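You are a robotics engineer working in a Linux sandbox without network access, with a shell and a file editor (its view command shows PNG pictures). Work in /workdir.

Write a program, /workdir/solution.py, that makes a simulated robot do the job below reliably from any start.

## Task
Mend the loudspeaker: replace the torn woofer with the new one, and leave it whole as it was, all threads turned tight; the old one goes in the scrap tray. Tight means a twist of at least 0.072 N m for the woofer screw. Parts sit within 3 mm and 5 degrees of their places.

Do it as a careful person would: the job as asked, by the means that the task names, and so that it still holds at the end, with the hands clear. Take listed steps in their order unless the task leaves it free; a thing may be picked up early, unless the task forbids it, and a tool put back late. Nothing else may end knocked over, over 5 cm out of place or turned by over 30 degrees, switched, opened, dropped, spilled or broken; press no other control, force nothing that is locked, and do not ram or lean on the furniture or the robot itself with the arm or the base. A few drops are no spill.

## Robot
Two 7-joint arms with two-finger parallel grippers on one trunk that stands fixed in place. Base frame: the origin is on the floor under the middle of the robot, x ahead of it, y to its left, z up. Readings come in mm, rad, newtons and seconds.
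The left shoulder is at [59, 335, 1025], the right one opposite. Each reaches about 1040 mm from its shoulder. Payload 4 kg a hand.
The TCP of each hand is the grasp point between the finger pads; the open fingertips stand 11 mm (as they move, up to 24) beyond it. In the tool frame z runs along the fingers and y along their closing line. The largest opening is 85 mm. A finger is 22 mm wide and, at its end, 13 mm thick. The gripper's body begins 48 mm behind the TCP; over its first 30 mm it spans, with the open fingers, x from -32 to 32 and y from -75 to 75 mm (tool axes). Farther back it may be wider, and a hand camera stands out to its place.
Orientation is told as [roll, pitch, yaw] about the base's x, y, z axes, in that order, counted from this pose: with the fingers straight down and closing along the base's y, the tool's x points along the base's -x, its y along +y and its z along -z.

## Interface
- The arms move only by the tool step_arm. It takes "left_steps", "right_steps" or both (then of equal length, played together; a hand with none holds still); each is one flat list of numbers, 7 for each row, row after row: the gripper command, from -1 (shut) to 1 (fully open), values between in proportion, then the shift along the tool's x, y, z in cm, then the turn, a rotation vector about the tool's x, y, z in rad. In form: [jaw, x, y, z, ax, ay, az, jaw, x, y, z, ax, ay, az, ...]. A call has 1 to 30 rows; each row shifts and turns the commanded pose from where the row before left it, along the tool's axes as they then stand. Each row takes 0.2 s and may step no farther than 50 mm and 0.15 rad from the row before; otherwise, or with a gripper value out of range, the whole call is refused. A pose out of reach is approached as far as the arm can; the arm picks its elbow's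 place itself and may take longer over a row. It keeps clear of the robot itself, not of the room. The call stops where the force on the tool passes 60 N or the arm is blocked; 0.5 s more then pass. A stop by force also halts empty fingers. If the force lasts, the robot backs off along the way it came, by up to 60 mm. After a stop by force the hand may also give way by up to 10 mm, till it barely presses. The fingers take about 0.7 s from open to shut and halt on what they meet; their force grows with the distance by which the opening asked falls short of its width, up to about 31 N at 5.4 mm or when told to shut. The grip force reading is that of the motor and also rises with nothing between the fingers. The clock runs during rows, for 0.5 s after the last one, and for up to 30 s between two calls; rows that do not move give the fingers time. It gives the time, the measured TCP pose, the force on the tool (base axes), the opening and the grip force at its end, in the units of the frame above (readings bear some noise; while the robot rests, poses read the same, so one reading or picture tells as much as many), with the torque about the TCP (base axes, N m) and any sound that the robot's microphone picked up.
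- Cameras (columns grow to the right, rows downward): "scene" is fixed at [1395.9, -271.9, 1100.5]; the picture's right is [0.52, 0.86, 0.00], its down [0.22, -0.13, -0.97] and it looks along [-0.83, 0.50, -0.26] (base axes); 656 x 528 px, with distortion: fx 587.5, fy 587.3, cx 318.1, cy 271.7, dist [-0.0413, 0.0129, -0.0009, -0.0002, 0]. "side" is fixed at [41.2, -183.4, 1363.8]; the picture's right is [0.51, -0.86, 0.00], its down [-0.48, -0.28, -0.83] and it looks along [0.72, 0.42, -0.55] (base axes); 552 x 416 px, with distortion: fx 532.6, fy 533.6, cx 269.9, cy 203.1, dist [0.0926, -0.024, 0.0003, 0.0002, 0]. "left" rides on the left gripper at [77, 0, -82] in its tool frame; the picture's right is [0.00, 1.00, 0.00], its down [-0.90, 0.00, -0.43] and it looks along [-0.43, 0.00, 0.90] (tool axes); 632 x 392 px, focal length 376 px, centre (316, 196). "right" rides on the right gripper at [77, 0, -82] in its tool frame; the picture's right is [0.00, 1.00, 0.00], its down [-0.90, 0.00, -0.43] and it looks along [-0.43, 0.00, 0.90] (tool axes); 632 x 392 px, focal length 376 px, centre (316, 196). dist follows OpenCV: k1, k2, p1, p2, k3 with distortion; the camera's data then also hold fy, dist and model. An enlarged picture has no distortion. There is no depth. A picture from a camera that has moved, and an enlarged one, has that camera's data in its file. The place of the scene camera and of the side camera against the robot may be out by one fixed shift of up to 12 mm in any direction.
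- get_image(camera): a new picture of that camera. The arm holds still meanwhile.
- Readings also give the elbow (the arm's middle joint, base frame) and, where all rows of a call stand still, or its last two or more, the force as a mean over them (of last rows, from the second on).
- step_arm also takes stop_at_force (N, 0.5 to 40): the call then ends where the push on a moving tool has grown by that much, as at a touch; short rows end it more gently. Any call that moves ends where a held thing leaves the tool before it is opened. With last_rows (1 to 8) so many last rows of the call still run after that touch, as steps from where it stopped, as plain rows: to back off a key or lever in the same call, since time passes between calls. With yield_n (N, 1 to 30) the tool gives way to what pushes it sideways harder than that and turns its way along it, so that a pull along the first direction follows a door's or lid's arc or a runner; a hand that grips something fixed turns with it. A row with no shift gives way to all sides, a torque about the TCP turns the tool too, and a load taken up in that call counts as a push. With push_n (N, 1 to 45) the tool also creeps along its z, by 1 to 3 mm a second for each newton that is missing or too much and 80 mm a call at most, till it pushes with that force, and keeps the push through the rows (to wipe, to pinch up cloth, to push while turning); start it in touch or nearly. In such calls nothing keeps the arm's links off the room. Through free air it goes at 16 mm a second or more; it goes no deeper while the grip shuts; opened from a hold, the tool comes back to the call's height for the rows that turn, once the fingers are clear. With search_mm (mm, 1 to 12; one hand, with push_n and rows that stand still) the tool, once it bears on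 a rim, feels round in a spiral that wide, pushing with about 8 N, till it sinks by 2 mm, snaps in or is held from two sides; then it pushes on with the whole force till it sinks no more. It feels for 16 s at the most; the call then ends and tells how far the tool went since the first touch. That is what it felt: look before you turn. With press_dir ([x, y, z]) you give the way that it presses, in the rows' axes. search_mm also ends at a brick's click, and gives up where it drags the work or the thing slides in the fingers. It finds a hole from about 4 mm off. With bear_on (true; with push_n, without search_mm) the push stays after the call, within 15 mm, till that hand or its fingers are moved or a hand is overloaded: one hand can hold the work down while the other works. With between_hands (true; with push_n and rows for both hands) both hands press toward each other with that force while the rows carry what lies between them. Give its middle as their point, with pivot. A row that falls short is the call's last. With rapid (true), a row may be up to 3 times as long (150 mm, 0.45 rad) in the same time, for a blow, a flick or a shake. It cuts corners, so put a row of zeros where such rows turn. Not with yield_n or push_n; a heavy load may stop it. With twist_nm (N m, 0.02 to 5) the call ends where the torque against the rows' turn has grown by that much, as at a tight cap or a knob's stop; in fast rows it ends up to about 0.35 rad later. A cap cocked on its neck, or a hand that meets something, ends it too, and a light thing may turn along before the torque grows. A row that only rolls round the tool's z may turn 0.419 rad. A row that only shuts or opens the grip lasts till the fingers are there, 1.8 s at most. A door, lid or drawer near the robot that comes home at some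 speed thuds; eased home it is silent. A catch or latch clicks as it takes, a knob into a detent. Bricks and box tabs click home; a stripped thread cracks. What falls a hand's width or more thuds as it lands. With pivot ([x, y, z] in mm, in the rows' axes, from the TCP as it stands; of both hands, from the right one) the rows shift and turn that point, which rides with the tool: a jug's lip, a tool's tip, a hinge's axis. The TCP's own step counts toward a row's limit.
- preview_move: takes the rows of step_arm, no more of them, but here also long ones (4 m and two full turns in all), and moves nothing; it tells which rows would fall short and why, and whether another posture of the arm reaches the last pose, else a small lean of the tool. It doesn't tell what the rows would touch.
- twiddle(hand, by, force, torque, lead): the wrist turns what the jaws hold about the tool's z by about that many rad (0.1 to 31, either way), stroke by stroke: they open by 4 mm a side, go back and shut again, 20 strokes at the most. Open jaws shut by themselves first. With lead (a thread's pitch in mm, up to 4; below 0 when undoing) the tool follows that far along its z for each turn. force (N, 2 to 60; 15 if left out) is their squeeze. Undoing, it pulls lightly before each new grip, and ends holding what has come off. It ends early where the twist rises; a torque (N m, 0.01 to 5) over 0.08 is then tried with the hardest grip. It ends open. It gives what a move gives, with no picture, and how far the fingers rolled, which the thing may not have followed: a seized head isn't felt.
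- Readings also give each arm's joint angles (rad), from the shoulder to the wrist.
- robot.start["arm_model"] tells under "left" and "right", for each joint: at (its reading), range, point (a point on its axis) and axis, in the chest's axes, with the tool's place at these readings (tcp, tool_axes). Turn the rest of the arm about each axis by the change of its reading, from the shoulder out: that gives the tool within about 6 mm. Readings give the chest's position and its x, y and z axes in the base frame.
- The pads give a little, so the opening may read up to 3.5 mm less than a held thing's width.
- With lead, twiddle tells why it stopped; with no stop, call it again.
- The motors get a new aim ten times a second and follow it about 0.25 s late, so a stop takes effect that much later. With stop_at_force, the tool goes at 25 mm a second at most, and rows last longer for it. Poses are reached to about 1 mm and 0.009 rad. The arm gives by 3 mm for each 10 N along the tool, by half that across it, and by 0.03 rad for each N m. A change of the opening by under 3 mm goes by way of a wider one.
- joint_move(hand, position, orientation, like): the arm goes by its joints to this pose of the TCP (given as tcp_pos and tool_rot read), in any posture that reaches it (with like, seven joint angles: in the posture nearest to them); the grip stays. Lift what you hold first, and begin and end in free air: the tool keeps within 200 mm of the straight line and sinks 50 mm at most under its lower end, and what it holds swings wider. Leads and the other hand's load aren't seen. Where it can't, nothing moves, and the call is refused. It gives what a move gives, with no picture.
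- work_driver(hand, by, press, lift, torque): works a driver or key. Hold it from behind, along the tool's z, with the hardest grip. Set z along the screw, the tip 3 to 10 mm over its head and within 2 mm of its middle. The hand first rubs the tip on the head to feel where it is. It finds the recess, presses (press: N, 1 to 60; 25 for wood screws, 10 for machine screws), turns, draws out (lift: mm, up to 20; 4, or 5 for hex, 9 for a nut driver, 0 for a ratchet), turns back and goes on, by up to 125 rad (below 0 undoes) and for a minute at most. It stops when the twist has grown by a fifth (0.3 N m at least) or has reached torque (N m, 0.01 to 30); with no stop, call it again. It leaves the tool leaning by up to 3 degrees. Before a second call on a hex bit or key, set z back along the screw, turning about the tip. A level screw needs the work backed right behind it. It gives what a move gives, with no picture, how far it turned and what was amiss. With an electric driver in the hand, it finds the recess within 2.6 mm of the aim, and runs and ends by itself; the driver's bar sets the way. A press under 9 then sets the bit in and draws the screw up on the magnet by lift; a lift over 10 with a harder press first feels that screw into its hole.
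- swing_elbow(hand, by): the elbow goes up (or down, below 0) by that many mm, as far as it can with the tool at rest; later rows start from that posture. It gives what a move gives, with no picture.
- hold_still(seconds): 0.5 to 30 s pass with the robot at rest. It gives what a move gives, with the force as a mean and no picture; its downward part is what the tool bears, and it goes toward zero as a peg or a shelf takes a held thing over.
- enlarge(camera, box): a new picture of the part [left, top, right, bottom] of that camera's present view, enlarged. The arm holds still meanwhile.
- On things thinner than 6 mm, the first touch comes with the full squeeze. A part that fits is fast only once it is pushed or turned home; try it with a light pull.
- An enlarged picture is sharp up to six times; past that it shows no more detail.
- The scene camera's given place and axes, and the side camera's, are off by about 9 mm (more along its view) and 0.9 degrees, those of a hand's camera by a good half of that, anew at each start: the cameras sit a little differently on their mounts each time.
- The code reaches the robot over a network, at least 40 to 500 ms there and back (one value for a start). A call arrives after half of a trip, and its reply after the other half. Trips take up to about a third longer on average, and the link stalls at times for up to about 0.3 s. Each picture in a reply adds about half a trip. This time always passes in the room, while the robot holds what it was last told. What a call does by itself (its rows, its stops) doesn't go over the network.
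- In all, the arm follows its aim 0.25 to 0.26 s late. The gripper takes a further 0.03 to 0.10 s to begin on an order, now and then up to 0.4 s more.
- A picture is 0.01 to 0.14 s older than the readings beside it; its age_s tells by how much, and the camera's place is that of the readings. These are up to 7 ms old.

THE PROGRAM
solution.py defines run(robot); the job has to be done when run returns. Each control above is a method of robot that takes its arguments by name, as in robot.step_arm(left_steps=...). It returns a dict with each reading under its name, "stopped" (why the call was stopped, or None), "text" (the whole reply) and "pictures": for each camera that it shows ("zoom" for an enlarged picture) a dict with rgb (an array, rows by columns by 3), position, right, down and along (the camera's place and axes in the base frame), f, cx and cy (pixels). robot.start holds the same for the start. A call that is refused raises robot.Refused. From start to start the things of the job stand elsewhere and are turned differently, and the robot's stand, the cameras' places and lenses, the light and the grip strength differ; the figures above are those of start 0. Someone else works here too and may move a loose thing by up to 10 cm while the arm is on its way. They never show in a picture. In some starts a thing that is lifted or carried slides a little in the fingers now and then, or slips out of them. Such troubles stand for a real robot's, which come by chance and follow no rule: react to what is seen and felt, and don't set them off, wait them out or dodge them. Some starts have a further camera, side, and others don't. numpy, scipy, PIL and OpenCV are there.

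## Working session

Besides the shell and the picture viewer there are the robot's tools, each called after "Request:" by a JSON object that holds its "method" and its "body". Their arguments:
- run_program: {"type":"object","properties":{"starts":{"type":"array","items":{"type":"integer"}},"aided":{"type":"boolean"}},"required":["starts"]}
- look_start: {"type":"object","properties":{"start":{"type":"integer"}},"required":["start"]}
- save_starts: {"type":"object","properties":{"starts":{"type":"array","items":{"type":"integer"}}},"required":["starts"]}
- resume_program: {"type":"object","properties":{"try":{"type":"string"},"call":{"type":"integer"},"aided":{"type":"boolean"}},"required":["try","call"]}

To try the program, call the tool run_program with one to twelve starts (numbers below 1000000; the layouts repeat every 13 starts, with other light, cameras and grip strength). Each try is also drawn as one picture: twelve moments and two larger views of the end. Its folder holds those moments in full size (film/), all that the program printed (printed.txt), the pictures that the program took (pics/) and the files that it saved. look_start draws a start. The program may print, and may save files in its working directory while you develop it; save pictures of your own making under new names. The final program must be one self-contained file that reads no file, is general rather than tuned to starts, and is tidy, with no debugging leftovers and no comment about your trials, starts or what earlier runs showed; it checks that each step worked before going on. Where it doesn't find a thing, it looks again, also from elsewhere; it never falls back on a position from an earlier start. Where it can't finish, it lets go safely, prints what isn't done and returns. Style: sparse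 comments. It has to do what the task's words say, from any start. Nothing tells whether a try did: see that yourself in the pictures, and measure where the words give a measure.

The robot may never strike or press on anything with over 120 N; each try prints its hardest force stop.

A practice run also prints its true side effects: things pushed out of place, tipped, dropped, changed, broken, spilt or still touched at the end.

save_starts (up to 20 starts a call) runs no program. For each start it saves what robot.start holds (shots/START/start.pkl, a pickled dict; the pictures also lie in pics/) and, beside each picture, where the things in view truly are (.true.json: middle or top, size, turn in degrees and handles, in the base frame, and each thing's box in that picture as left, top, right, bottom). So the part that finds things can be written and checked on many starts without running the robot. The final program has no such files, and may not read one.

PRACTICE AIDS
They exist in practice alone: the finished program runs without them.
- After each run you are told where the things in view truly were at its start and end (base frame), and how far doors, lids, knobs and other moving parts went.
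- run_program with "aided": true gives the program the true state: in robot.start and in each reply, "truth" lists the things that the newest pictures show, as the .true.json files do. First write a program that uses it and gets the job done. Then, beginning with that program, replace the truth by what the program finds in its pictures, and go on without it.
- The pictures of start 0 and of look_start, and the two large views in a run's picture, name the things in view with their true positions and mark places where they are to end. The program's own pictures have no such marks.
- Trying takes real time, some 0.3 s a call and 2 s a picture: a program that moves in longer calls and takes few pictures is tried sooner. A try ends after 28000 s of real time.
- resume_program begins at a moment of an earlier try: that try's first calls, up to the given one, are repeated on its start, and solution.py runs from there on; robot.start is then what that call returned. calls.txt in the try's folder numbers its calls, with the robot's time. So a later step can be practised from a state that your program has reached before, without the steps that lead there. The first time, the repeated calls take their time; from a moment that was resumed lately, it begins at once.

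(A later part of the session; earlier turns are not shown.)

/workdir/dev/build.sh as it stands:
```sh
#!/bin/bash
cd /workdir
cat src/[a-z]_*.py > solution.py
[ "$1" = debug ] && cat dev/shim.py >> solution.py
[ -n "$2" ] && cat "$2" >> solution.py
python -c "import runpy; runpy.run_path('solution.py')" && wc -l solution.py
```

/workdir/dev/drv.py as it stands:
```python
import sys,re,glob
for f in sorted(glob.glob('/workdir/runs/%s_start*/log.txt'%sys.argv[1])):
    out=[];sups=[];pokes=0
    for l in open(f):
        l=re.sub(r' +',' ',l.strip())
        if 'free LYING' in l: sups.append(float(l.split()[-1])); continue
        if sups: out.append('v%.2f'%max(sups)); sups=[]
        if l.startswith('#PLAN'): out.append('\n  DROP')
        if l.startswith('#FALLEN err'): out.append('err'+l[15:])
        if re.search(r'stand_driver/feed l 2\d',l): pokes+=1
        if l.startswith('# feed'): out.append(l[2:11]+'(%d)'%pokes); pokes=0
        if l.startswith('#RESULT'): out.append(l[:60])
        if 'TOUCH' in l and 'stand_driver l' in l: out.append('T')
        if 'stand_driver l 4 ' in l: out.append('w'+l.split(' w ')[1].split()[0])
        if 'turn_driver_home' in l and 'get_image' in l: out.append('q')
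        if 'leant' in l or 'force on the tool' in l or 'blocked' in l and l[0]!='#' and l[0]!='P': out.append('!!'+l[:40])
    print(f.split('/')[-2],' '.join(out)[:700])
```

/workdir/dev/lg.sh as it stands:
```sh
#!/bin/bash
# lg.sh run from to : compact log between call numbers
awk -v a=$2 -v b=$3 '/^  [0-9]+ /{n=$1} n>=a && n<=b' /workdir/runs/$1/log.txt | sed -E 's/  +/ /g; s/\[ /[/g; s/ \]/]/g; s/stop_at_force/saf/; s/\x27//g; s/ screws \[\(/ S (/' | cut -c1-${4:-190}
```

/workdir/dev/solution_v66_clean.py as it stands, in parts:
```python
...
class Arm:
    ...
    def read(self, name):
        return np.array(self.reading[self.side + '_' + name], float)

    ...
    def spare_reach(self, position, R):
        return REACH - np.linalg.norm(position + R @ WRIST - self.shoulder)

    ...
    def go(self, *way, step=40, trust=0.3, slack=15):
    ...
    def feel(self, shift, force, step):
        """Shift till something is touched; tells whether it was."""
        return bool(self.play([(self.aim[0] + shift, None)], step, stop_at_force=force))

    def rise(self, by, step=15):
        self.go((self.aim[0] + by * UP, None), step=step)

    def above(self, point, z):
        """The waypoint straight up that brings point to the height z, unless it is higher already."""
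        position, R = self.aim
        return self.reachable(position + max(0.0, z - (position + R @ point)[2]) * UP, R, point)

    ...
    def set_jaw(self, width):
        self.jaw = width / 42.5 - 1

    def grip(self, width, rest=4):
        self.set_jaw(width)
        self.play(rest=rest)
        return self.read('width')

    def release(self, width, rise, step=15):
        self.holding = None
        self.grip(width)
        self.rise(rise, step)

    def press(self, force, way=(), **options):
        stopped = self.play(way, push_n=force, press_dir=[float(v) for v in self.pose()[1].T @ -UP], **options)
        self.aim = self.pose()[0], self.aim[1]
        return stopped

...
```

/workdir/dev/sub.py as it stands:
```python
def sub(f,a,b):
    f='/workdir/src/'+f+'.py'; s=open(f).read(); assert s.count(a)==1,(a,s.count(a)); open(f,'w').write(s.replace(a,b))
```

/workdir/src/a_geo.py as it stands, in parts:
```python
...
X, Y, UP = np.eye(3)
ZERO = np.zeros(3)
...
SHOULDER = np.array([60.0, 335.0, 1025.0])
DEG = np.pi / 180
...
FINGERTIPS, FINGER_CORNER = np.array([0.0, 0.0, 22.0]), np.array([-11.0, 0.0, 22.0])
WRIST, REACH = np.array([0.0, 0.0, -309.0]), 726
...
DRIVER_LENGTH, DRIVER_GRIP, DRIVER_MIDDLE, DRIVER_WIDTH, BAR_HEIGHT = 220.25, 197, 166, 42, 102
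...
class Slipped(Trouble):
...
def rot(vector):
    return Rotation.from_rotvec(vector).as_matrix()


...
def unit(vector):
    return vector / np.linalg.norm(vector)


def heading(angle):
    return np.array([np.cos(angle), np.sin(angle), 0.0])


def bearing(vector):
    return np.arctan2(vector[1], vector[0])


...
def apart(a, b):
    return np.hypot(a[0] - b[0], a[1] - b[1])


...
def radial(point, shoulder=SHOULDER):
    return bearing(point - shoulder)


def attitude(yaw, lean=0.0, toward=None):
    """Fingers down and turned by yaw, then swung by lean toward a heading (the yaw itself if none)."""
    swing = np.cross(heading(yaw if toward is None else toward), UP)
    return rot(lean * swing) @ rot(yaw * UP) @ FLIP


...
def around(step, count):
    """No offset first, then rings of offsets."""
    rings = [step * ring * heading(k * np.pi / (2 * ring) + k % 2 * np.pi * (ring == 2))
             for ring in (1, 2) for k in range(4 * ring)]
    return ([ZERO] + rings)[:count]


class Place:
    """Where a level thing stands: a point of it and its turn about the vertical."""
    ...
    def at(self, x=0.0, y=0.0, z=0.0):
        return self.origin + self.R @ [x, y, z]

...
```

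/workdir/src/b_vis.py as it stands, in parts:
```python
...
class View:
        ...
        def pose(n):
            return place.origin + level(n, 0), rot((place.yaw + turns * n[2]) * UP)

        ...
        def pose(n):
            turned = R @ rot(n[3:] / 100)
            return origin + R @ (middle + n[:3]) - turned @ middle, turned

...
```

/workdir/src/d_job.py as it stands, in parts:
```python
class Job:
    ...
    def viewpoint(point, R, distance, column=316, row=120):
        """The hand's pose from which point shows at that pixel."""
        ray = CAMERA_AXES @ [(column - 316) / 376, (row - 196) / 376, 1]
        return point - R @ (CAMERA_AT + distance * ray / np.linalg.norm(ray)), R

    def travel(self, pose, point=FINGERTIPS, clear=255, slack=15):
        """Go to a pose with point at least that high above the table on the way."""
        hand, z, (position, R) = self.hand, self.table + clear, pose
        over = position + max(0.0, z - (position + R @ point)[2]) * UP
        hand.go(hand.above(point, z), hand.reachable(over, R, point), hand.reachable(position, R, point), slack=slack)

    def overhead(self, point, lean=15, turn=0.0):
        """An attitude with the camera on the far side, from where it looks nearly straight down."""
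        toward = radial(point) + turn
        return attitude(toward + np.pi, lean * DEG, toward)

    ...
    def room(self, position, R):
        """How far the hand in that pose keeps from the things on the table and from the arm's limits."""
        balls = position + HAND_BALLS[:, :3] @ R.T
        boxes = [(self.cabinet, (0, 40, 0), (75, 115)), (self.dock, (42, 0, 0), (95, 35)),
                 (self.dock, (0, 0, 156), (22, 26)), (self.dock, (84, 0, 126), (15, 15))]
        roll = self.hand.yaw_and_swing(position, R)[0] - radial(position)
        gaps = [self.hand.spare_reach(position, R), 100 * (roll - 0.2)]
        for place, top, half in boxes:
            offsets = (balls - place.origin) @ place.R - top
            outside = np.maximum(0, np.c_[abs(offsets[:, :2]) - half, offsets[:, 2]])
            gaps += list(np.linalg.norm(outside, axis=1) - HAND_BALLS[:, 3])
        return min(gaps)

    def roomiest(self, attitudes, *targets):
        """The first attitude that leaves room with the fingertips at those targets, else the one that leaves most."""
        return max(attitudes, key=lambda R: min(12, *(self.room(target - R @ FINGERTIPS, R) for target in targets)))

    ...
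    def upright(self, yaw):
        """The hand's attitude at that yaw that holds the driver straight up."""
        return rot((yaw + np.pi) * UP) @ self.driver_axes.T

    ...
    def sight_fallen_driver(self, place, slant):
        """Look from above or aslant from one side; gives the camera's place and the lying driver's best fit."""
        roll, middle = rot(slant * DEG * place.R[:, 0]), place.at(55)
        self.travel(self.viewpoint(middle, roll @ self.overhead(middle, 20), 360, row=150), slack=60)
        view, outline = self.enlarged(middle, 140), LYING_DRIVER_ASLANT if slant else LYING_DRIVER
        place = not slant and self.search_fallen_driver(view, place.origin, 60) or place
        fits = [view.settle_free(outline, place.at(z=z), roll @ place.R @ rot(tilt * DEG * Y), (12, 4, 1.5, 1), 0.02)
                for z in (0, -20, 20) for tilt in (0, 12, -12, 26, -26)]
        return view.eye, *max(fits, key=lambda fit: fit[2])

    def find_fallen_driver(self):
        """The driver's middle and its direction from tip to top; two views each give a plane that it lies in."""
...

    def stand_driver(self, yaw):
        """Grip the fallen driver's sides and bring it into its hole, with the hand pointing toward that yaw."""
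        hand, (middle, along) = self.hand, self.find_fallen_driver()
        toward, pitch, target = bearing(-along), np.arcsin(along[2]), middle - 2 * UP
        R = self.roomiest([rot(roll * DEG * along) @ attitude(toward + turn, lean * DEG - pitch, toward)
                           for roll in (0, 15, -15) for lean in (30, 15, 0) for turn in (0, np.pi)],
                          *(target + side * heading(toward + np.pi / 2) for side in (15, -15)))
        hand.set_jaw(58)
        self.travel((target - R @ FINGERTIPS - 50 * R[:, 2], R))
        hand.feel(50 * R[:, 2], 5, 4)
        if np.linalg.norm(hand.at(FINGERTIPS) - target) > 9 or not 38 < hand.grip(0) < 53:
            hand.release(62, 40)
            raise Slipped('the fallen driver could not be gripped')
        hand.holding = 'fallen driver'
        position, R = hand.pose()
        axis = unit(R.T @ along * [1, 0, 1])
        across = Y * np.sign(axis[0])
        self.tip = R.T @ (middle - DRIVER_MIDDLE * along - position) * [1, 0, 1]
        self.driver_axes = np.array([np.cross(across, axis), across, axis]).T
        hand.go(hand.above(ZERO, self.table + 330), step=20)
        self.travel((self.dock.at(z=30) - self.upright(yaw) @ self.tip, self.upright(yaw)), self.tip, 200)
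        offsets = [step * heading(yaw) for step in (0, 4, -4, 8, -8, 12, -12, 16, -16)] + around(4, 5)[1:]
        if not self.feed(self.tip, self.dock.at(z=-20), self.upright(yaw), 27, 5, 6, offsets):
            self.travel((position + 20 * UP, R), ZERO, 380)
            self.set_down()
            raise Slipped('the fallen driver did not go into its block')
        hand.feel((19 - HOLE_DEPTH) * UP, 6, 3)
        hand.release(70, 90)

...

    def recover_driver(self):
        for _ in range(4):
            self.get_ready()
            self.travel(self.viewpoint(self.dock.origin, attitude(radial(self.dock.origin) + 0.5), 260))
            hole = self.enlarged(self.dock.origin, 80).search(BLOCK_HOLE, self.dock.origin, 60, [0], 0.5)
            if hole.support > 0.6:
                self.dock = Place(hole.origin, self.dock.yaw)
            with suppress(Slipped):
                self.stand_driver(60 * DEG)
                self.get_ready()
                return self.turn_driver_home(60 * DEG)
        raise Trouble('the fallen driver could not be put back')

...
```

```bash
cd /workdir && dev/lg.sh 070_start303 178 190 260 | grep -v 'free LYING' | head -50; echo; grep -n -i 'blocked' runs/069_start304/log.txt | cut -c1-300 | head; sed -n 1,200p dev/shim.py | cut -c1-200 | head -120
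```

```text
 178 433 recover_driver/get_ready l 0 {hand: left, position: [430.0, 200.0, 1150.0], like: [np.float64(0.349855601857098), 0.3, 0, 1.3, 0, 1.5, 2.4], orientation: [0.0, 0.0, 0.3]} [430.5 199.8 1150.1] F [0.1 -0.8 0.] Tz -0.01 w 0.0 j 1.31 2.48 
 179 436 recover_driver l 7 [390.3 166.9 981.2] F [0.2 -0.8 -0.1] Tz 0.01 w 0.0 j 1.83 2.62 
 180 enlarge recover_driver
# search BLOCK_HOLE [378.73 158.85 809.91] 0.0 sup 0.92
 181 438 recover_driver/stand_driver/find_fallen_driver/scan l 7 [422.5 92.2 1131.5] F [0.1 -0.5 -0.3] Tz 0.02 w 0.0 j 1.15 2.55 
 182 get_image recover_driver/stand_driver/find_fallen_driver/scan
# search LYING_DRIVER [318.67 241.95 760.91] 5.0 sup 0.61
# search LYING_DRIVER [316.11 223.85 825.91] 3.9 sup 0.38
# search LYING_DRIVER [313.64 205.63 890.91] 2.7 sup 0.23
 183 450 recover_driver/stand_driver/find_fallen_driver/sight_fallen_driver l 27 [325.2 260.8 1015.7] F [-0.1 -0.2 0.9] Tz -0.01 w 0.0 j 2.26 0.10 
 184 enlarge recover_driver/stand_driver/find_fallen_driver/sight_fallen_driver
# search LYING_DRIVER [319.33 243.22 760.91] 4.5 sup 0.63
# search LYING_DRIVER [317.7 237.89 825.91] 6.8 sup 0.19
# search LYING_DRIVER [315.14 251.17 890.91] 0.1 sup 0.11
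 185 456 recover_driver/stand_driver/find_fallen_driver/sight_fallen_driver l 7 [331. 143.5 992.9] F [-0.4 0.7 0.1] Tz 0.02 w 0.0 j 1.94 -1.07 
 186 enlarge recover_driver/stand_driver/find_fallen_driver/sight_fallen_driver
 187 462 recover_driver/stand_driver/find_fallen_driver/sight_fallen_driver l 11 [313.7 352.2 1010.6] F [-0.5 -0.3 0.6] Tz -0.01 w 0.0 j 2.31 0.64 !! [the left upper arm leant on something, up to 34 N, hardest press of base, trunk or arm so far: 31 N, stops so
#RESULT failed the left arm did not get there: stopped in row 10 (left hand): the arm was blocked (upper arm on something outside); the commanded pose is now the measured one ((187, [485.0, 255.0, 761.0], [-1.0, -0.07, 0.0]), (187, [332.0, 244.0, 761.0], 90, 9
PRINT stopped: the left arm did not get there: stopped in row 10 (left hand): the arm was blocked (upper arm on something outside); the commanded pose is now the measured one. Not done: drv test, put back driver, take out screws, scrap old woofer, fit new woof
 188 463 let_go r 3 [350.2 -429.8 1150.3] F [0.3 -0.5 -0.4] Tz -0.01 w 85.3 j 1.53 2.48 !! [hardest press of base, trunk or arm so far: 31 N, stops so far: 1]
 189 465 let_go/set_down l 4 [313.7 352.1 1010.5] F [0.8 0. 0.] Tz -0.04 w 14.7 j 2.31 0.64 !! [hardest press of base, trunk or arm so far: 31 N, stops so far: 1]
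 190 466 let_go/set_down l 3 [313.4 352. 1031.6] F [-0.1 0.5 -0.4] Tz -0.03 w 14.7 j 2.26 0.60 !! [hardest press of base, trunk or arm so far: 31 N, stops so far: 1]

222:  83 240 recover_driver l 30  [ 286.2   98.2 1015.7] F [-0.3 -0.1  0.1] Tz -0.01 w 62.2 j 1.98 0.50 !! ['the left upper arm leant on something, up to 51 N', 'hardest press of base, trunk or arm so far: 46 N', 'stops so far: 1', 'stopped in row 21 (left hand): the arm was blocked (upper arm on so
223:#RESULT failed the left arm did not get there: stopped in row 21 (left hand): the arm was blocked (upper arm on something outside); the commanded pose is now the measured one ((83, [482.0, -48.0, 761.0], [-0.88, 0.47, 0.0]), (83, [346.0, 24.0, 761.0], 90, -118.0))
224:PRINT stopped: the left arm did not get there: stopped in row 21 (left hand): the arm was blocked (upper arm on something outside); the commanded pose is now the measured one. Not done:  drv test, put back driver, take out screws, scrap old woofer, fit new woofer, put in screws, tighten screws, 


# ---------------------------------------------------------------- debug shim
import sys, pickle, time, traceback
np.set_printoptions(suppress=True, precision=2, linewidth=220)
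_T = {}; _S = []; _N = [0, 0.0]; _JOB = []
def say(*a):
    with open('log.txt', 'a') as f: f.write(' '.join(str(v) for v in a) + '\n')
def _stack():
    f = sys._getframe(1); names = []
    while f:
        n = f.f_code.co_name
        if hasattr(Job, n) and not n.startswith('_') and n not in ('mend', 'picture', 'enlarged', 'travel', 'find_bearings', 'drive_screws', 'undo_screws', 'take_out_screws', 'put_in_screws', 'tighten
        f = f.f_back
    return '/'.join(names[::-1])
def _learn(rep):
    sc = [t for t in rep.get('truth') or [] if t['name'] == 'woofer screw']
    if 'truth' in rep: _S[:] = sc
    for t in rep.get('truth') or []:
        o = _T.get(t['name']); j = _JOB[0] if _JOB else None
        if o and 'centre' in t and t['name'] in ('spare loudspeaker', 'tool block', 'scrap tray', 'cross screwdriver', 'leaflet', 'screw stand', 'new woofer', 'torn woofer', 'electric cross screwdrive
            d = np.array(t['centre']) - o['centre']; held = j and j.hand.holding and j.hand.holding in t['name'] and t['name'] != 'cross screwdriver'
            if (np.linalg.norm(d) > 1.5 or abs(t['tilt'] - o['tilt']) > 2) and not held and 'woofer' + 'x' not in t['name']: say('#MOVED', t['name'], t['centre'], d, t['yaw'], 'tilt', t['tilt'], 'sinc
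        _T[t['name']] = dict(t, n=_N[0])
_DROP = {}; _PATH = [0.0]
def _inject(s, name, kw):
    """practice only: open the fingers by themselves after a set path with a thing in the hand"""
    j = _JOB[0] if _JOB else None
    if not j or name != 'step_arm' or 'left_steps' not in kw: return kw
    what = j.hand.holding
    if not what or not _DROP.get(what) or len(kw) > 1: return kw
    rows = np.reshape(kw['left_steps'], (-1, 7)).copy(); path = np.cumsum(10 * np.linalg.norm(rows[:, 1:4], axis=1))
    if path[-1] < _DROP[what][0]:
        _DROP[what][0] -= path[-1]; return kw
    k = int(np.argmax(path >= _DROP[what].pop(0)))
    rows = rows[:k + 2]; rows[k:, 0] = (s.last['left_width'] + 14) / 42.5 - 1
    rows = np.vstack([rows[:25], [[rows[-1, 0], 0, 0, 0, 0, 0, 0]], [[-1, 0, 0, 0, 0, 0, 0]] * 4])
    if k > 23: rows[23:26, 0] = (s.last['left_width'] + 14) / 42.5 - 1
    say('#DROP', what, 'row', k)
    return dict(left_steps=[float(v) for v in rows.ravel()])
class Spy:
    def __init__(s, robot): s.r = robot; s.start = robot.start; s.Refused = robot.Refused; s.last = robot.start; _learn(robot.start)
    def __getattr__(s, name):
        def call(**kw):
            kw = _inject(s, name, kw)
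            rep = getattr(s.r, name)(**kw); _N[0] += 1; _learn(rep); tag = _stack()
            if 'left_tcp_pos' in rep:
                s.last = rep; _N[1] = rep['clock']; side = 'right' if 'right_steps' in kw else kw.get('hand', 'left')
                m = [l[:150] for l in rep['text'].split('\n') if l and not l.startswith(('left_', 'right_', 'chest', 'clock', 'truth')) and 'allow a turn' not in l]
                m = ['TOUCH' if 'changed by as much' in l else 'TWIST ' + l[:18] if 'torque grew' in l else l for l in m]
                o = {k: v for k, v in kw.items() if not k.endswith('_steps') and k != 'press_dir'}
                say(' ', _N[0], '%.0f' % rep['clock'], tag, side[0], len(kw.get(side + '_steps', [])) // 7, o or '', np.array(rep[side + '_tcp_pos']), 'F', np.array(rep[side + '_force']), 'Tz', rep[si
            else:
                j = _JOB[0]; pic = list(rep['pictures'].values())[0]; pic = dict(pic, rgb=cv2.imencode('.png', pic['rgb'])[1])
                with open('data.pkl', 'ab') as f:
                    pickle.dump(dict(n=_N[0], tag=tag, kind=name, pic=pic, truth=rep.get('truth'), mount=tuple(j.mount), table=j.table, cabinet=j.cabinet and (j.cabinet.origin, j.cabinet.yaw), read={k
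                say(' ', _N[0], name, tag)
            return rep
        return call
def _wrap(cls, name, after):
    inner = getattr(cls, name)
    def outer(s, *a, **k):
        r = inner(s, *a, **k)
        try: after(s, r, *a, **k)
        except Exception as e: say('shim', name, repr(e))
        return r
    setattr(cls, name, outer)
def _name(o): return next((k for k, v in globals().items() if v is o), '?')
def _cab(j, r, *a, **k):
    t = _T.get('spare loudspeaker')
    if not t: return say('# cabinet', j.cabinet.origin, '%.2f' % (j.cabinet.yaw / DEG), 'sup %.2f' % j.cabinet.support)
    t = _T['spare loudspeaker']; c = Place(level(t['centre'], 870), t['yaw'] * DEG).at(0, -40)
    say('# cabinet', j.cabinet.origin, '%.2f' % (j.cabinet.yaw / DEG), 'sup %.2f' % j.cabinet.support, 'err', j.cabinet.origin - c, t['yaw'], 'screws', [((j.cabinet.R.T @ (s['centre'] - j.cabinet.orig
def _drv(j, r, view):
    t = _T.get('electric cross screwdriver shaft'); tip = view.in_room(j.tip, j.driver_axes)[0]
    say('# driver', j.tip, j.driver_axes[:, 2], 'err', tip - t['pivot'] if t and t['n'] == _N[0] else None)
def _wfr(j, r, view, held):
    o, R = view.in_room(*r)
    if not _T: return say('# woofer', r[0], 'moved', r[0] - held[0], 'tilt', R[:2, 2] / DEG)
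    t = min((_T[n] for n in ('new woofer', 'torn woofer') if n in _T), key=lambda t: np.linalg.norm(t['centre'] - o))
    say('# woofer', r[0], 'moved', r[0] - held[0], 'tilt', R[:2, 2] / DEG, 'err', o - t['centre'] - 18 * UP, t['tilt'], 'yaw %.1f' % (np.arctan2(R[1, 0], R[0, 0]) / DEG), t['yaw'])
def _press(a, r, *x, **k):
    j = _JOB[0]; tip = a.at(j.tip); c = j.cabinet; q = c.R.T @ (tip - c.origin); q[:2] -= 39 * np.sign(q[:2]); say('#    tip', q)
def _put(a, r, point, target, *x, **k): say('#    put miss', a.at(point) - target)
_wrap(Job, 'measure_driver', _drv); _wrap(Arm, 'press', _press); _wrap(Job, 'find_cabinet', _cab); _wrap(Job, 'measure_woofer', _wfr); _wrap(Arm, 'put', _put)
_wrap(Job, 'calibrate', lambda j, r: say('# mount', j.mount.seat, j.mount.bias, j.mount.shift, j.mount.turn * 1e3, 'table %.2f' % j.table))
_wrap(Job, 'feed', lambda j, r, point, goal, *a: say('# feed', r, j.hand.at(point) - goal))
_wrap(View, 'search', lambda v, r, o, *a: say('# search', _name(o), r.origin, '%.1f' % (r.yaw / DEG), 'sup %.2f' % r.support))
_wrap(View, 'settle', lambda v, r, o, *a: say('#    settle', _name(o), r.origin, '%.1f' % (r.yaw / DEG), 'sup %.2f' % r.support) if sys._getframe(2).f_code.co_name != 'search' else None)
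_wrap(View, 'settle_free', lambda v, r, o, *a: say('#    free', _name(o), r[0], 'sup %.2f' % r[2]) if o is not SCREW else None)
def _head(j, r, head, *a):
    r = r[0] if r else None
    t = min(_S, key=lambda t: np.linalg.norm(t['centre'] - head)) if _S else None
    say('# head', None if r is None else (r - head)[:2], 'true', t and (t['centre'] - head + 8 * UP, t['tilt'], t['yaw']))
_wrap(Job, 'see_heads', _head)
def _lean(j, r, grip):
    t = min(_S, key=lambda t: np.linalg.norm(t['centre'] - grip)) if _S else None
    say('# lean', r / DEG, 'true', t and (t['centre'] - grip + 5.5 * UP, t['tilt']))
_wrap(Job, 'screw_lean', _lean)
_wrap(Job, '__init__', lambda j, r, *a: _JOB.insert(0, j))
_run = run
_print = print
def print(*a): say('PRINT', *a); _print(*a)
def run(robot):
    try: _run(Spy(robot))
    except Exception: say(traceback.format_exc()); raise
```

```bash
cd /workdir && for f in runs/070_start*/log.txt runs/069_start*/log.txt; do echo -n "${f:5:12} "; awk '/get_image .*find_fallen_driver\/scan/{s=1;m=0;next} s&&/# search LYING_DRIVER/{if($NF>m){m=$NF;p=$0}; n++; if(n%3==0){ if(m>=0.4){gsub(/.*LYING_DRIVER/,"",p); gsub(/ +/," ",p); printf "%s |", p}; s=0}} /#RESULT/{printf " %s;; ", $2}' $f | cut -c1-420; echo; done; grep -h '#RESULT failed' runs/070_start30[6789]/log.txt | cut -c1-250
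```

```text
070_start301  [508.65 41.08 761.19] 281.2 sup 0.66 | [508.45 41.06 761.19] 281.2 sup 0.64 | [508.61 40.79 761.19] 281.2 sup 0.65 | [508.39 40.97 761.19] 281.2 sup 0.66 | failed;; 

070_start302  [533.43 207.21 761.13] 291.0 sup 0.49 | [503.48 191.02 826.13] 294.4 sup 0.49 | ok;;  [544.16 181.72 761.13] 286.0 sup 0.79 | ok;;  failed;; 

070_start303  [502.45 88.29 760.91] 256.9 sup 0.51 | ok;;  [311.14 -32.02 760.91] 263.5 sup 0.51 | ok;;  [318.67 241.95 760.91] 5.0 sup 0.61 | failed;; 

070_start304  [335.25 21.41 761.2 ] 339.5 sup 0.53 | ok;;  [454.51 49.57 761.2 ] 266.3 sup 0.62 | [454.76 49.37 761.2 ] 266.4 sup 0.62 | [454.75 49.08 761.2 ] 266.3 sup 0.64 | [454.88 49.59 761.2 ] 266.5 sup 0.62 | failed;; 

070_start306  [440.84 163.98 825.81] 276.7 sup 0.57 | ok;;  [670. 47.86 890.81] 86.0 sup 0.47 | failed;; 

070_start307  [793.94 -53.96 826.41] 173.2 sup 0.40 | failed;; 

070_start308  [395.5 158.02 825.97] 310.7 sup 0.51 | ok;;  [311.4 80.14 760.97] 2.0 sup 0.47 | [311.68 80.36 760.97] 2.1 sup 0.49 | [312.64 80.34 760.97] 2.1 sup 0.45 | [311.39 80.42 760.97] 2.1 sup 0.49 | failed;; 

070_start309  [555. 113.21 760.86] 262.4 sup 0.53 | [496.78 83.35 825.86] 84.1 sup 0.50 | [553.62 106.47 760.86] 262.6 sup 0.57 | [551.62 95.83 760.86] 263.0 sup 0.51 | failed;; 

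069_start300  [852.29 -20.82 761.43] 179.5 sup 0.54 | failed;; 

069_start301  [471.12 80.59 760.66] 298.7 sup 0.79 | [470.97 80.62 760.66] 298.6 sup 0.80 | [471.1 80.77 760.66] 298.7 sup 0.76 | [471.14 80.58 760.66] 298.6 sup 0.76 | failed;; 

069_start302  [560. 138.35 761.43] 284.7 sup 0.79 | [560.16 138.18 761.43] 284.7 sup 0.78 | [560.11 138.04 761.43] 284.7 sup 0.82 | [560.03 138.05 761.43] 284.7 sup 0.73 | failed;; 

069_start303  [512. 93.46 761.17] 257.6 sup 0.47 | [508.21 83.55 761.17] 258.6 sup 0.51 | ok;;  [383.22 69.89 826.17] 331.3 sup 0.42 | [393.75 57.75 761.17] 333.3 sup 0.48 | [383.32 69.93 826.17] 332.0 sup 0.42 | [394.97 60.05 761.17] 331.7 sup 0.53 | failed;; 

069_start304  [333.99 30.27 761.42] 332.0 sup 0.69 | [334.12 30.56 761.42] 331.9 sup 0.69 | [334.22 30.07 761.42] 331.9 sup 0.69 | failed;; 

069_start305  [789.96 90.33 825.75] 181.2 sup 0.41 | failed;; 

069_start306  [459.26 133.27 760.58] 299.7 sup 0.84 | ok;;  [321.47 177.01 760.58] 276.2 sup 0.47 | [313.79 168.24 825.58] 278.4 sup 0.45 | ok;;  [671.44 48.63 890.58] 85.9 sup 0.47 | [670.85 47.7 890.58] 85.8 sup 0.49 | failed;; 

069_start307  [411.98 138.48 761.27] 199.4 sup 0.72 | [412.16 138.63 761.27] 199.4 sup 0.76 | [411.92 138.62 761.27] 199.4 sup 0.74 | [412.13 138.85 761.27] 199.4 sup 0.75 | failed;; 

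069_start308  [412.43 160.66 826.11] 306.9 sup 0.60 | [412.71 160.27 826.11] 306.9 sup 0.54 | [411.87 159.78 826.11] 307.2 sup 0.57 | [411.87 159.67 826.11] 307.2 sup 0.60 | failed;; 

069_start309  [393.1 93.33 760.79] 320.8 sup 0.68 | [393.05 93.11 760.79] 320.8 sup 0.69 | [393.17 93.25 760.79] 320.8 sup 0.65 | [393.16 93.33 760.79] 320.7 sup 0.67 | failed;; 

#RESULT failed the left arm did not get there: out of reach ((150, [592.0, 112.0, 907.0], [0.0, 0.01, 1.0]), (150, [592.0, 113.0, 1060.0], 0, -174.0))
#RESULT failed the left arm did not get there: out of reach ((58, [469.0, 299.0, 920.0], [0.07, -0.66, -0.75]), (58, [479.0, 198.0, 805.0], 139, -58.0))
#RESULT failed the fallen driver could not be put back ((169, [460.0, 86.0, 881.0], [-0.83, -0.04, -0.56]), (169, [333.0, 80.0, 796.0], 124, -93.0))
#RESULT failed the fallen driver could not be put back ((117, [545.0, -56.0, 741.0], [-0.16, 0.88, 0.45]), (117, [521.0, 78.0, 810.0], 63, 28.0))
```

```bash
cd /workdir && rm -rf src_v70 && cp -r src src_v70 && python - <<'E'
exec(open('/workdir/dev/sub.py').read())
sub('d_job','''        roll, middle = rot(slant * DEG * place.R[:, 0]), place.at(55)
        self.travel(self.viewpoint(middle, roll @ self.overhead(middle, 20), 360, row=150), slack=60)
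''','''        roll, middle = rot(slant * DEG * place.R[:, 0]), place.at(55)
        poses = [self.viewpoint(middle, roll @ R, 360, row=150)
                 for R in (self.overhead(middle, 20), attitude(radial(middle) + 0.5, -20 * DEG))]
        self.travel(min(poses, key=lambda pose: abs(apart(pose[0] + pose[1] @ WRIST, SHOULDER) - 430)), slack=200)
''')
sub('d_job','''        gaps = [self.hand.spare_reach(position, R), 100 * (roll - 0.2)]
''','''        gaps = [self.hand.spare_reach(position, R), apart(position + R @ WRIST, SHOULDER) - 230, 100 * (roll - 0.2)]
''')
sub('d_job','''    def stand_driver(self, yaw):
        """Grip the fallen driver's sides and bring it into its hole, with the hand pointing toward that yaw."""
        hand, (middle, along) = self.hand, self.find_fallen_driver()
        toward, pitch, target = bearing(-along), np.arcsin(along[2]), middle - 2 * UP
        R = self.roomiest([rot(roll * DEG * along) @ attitude(toward + turn, lean * DEG - pitch, toward)
                           for roll in (0, 15, -15) for lean in (30, 15, 0) for turn in (0, np.pi)],
                          *(target + side * heading(toward + np.pi / 2) for side in (15, -15)))
        hand.set_jaw(58)
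        self.travel((target - R @ FINGERTIPS - 50 * R[:, 2], R))
        hand.feel(50 * R[:, 2], 5, 4)
        if np.linalg.norm(hand.at(FINGERTIPS) - target) > 9 or not 38 < hand.grip(0) < 53:
            hand.release(62, 40)
            raise Slipped('the fallen driver could not be gripped')
        hand.holding = 'fallen driver'
        position, R = hand.pose()
        axis = unit(R.T @ along * [1, 0, 1])
        across = Y * np.sign(axis[0])
        self.tip = R.T @ (middle - DRIVER_MIDDLE * along - position) * [1, 0, 1]
        self.driver_axes = np.array([np.cross(across, axis), across, axis]).T
        hand.go(hand.above(ZERO, self.table + 330), step=20)
        self.travel((self.dock.at(z=30) - self.upright(yaw) @ self.tip, self.upright(yaw)), self.tip, 200)
        offsets = [step * heading(yaw) for step in (0, 4, -4, 8, -8, 12, -12, 16, -16)] + around(4, 5)[1:]
''','''    def drag_driver(self, top, shift):
        """Press the shut fingers on the fallen driver and draw it away from what is beside it."""
        hand, back = self.hand, bearing(-shift)
        R = self.roomiest([attitude(back + turn * DEG, lean * DEG, back)
                           for lean in (0, 15, 30) for turn in range(0, 360, 90)], top)
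        hand.rise(40)
        hand.set_jaw(0)
        self.travel((top + 20 * UP - R @ FINGERTIPS, R))
        if hand.feel(-30 * UP, 4, 4) and hand.at(FINGERTIPS)[2] < top[2] + 12:
            hand.press(14, [(hand.aim[0] + shift, None)], step=4)

    def grip_fallen_driver(self):
        hand, (middle, along) = self.hand, self.find_fallen_driver()
        toward, pitch, target = bearing(-along), np.arcsin(along[2]), middle - 2 * UP
        side = heading(toward + np.pi / 2)
        R = self.roomiest([rot(roll * DEG * along) @ attitude(toward + turn, lean * DEG - pitch, toward)
                           for roll in (0, 15, -15) for lean in (30, 15, 0) for turn in (0, np.pi)],
                          target + 15 * side, target - 15 * side)
        hand.set_jaw(58)
        self.travel((target - R @ FINGERTIPS - 50 * R[:, 2], R))
        hand.feel(50 * R[:, 2], 5, 4)
        hindered = np.linalg.norm(hand.at(FINGERTIPS) - target) > 9
        if hindered:
            away = side * np.sign(np.cross(hand.read('torque'), UP) @ side)
            self.drag_driver(middle + DRIVER_WIDTH / 2 * UP, 35 * away)
        if hindered or not 38 < hand.grip(0) < 53:
            hand.release(0 if hindered else 62, 40)
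            raise Slipped('the fallen driver could not be gripped')
        hand.holding = 'fallen driver'
        position, R = hand.pose()
        axis = unit(R.T @ along * [1, 0, 1])
        across = Y * np.sign(axis[0])
        self.tip = R.T @ (middle - DRIVER_MIDDLE * along - position) * [1, 0, 1]
        self.driver_axes = np.array([np.cross(across, axis), across, axis]).T

    def stand_driver(self, yaw):
        """Bring the fallen driver into its hole, with the hand pointing toward that yaw."""
        hand = self.hand
        self.grip_fallen_driver()
        position, R = hand.pose()
        hand.go(hand.above(ZERO, self.table + 330), step=20)
        self.travel((self.dock.at(z=30) - self.upright(yaw) @ self.tip, self.upright(yaw)), self.tip, 200)
        offsets = [Place(ZERO, yaw).at(x, y) for x in (0, 4, -4, 8, -8, 12, -12, 16, -16) for y in (0, 3.5, -3.5)]
''')
sub('d_job','''    def recover_driver(self):
        for _ in range(4):''','''    def recover_driver(self):
        for _ in range(5):''')
E
sed -i 's/^_SEED, _ROUNDS, _SPAN = .*/_SEED, _ROUNDS, _SPAN = 1, 3, (0.4, 1.0)/' dev/x_drv.py
python - <<'E'
s=open('/workdir/dev/drv.py').read()
s=s.replace("'stand_driver l' in l: out.append('T')","'grip_fallen_driver l' in l: out.append('T')\n        if 'drag_driver' in l and 'push_n' in l: out.append('DRAG')").replace("'stand_driver l 4 '","'grip_fallen_driver l 4 '").replace('[:700]','[:1100]')
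open('/workdir/dev/drv.py','w').write(s)
E
dev/build.sh debug dev/x_drv.py
```

```text
1553 solution.py
```

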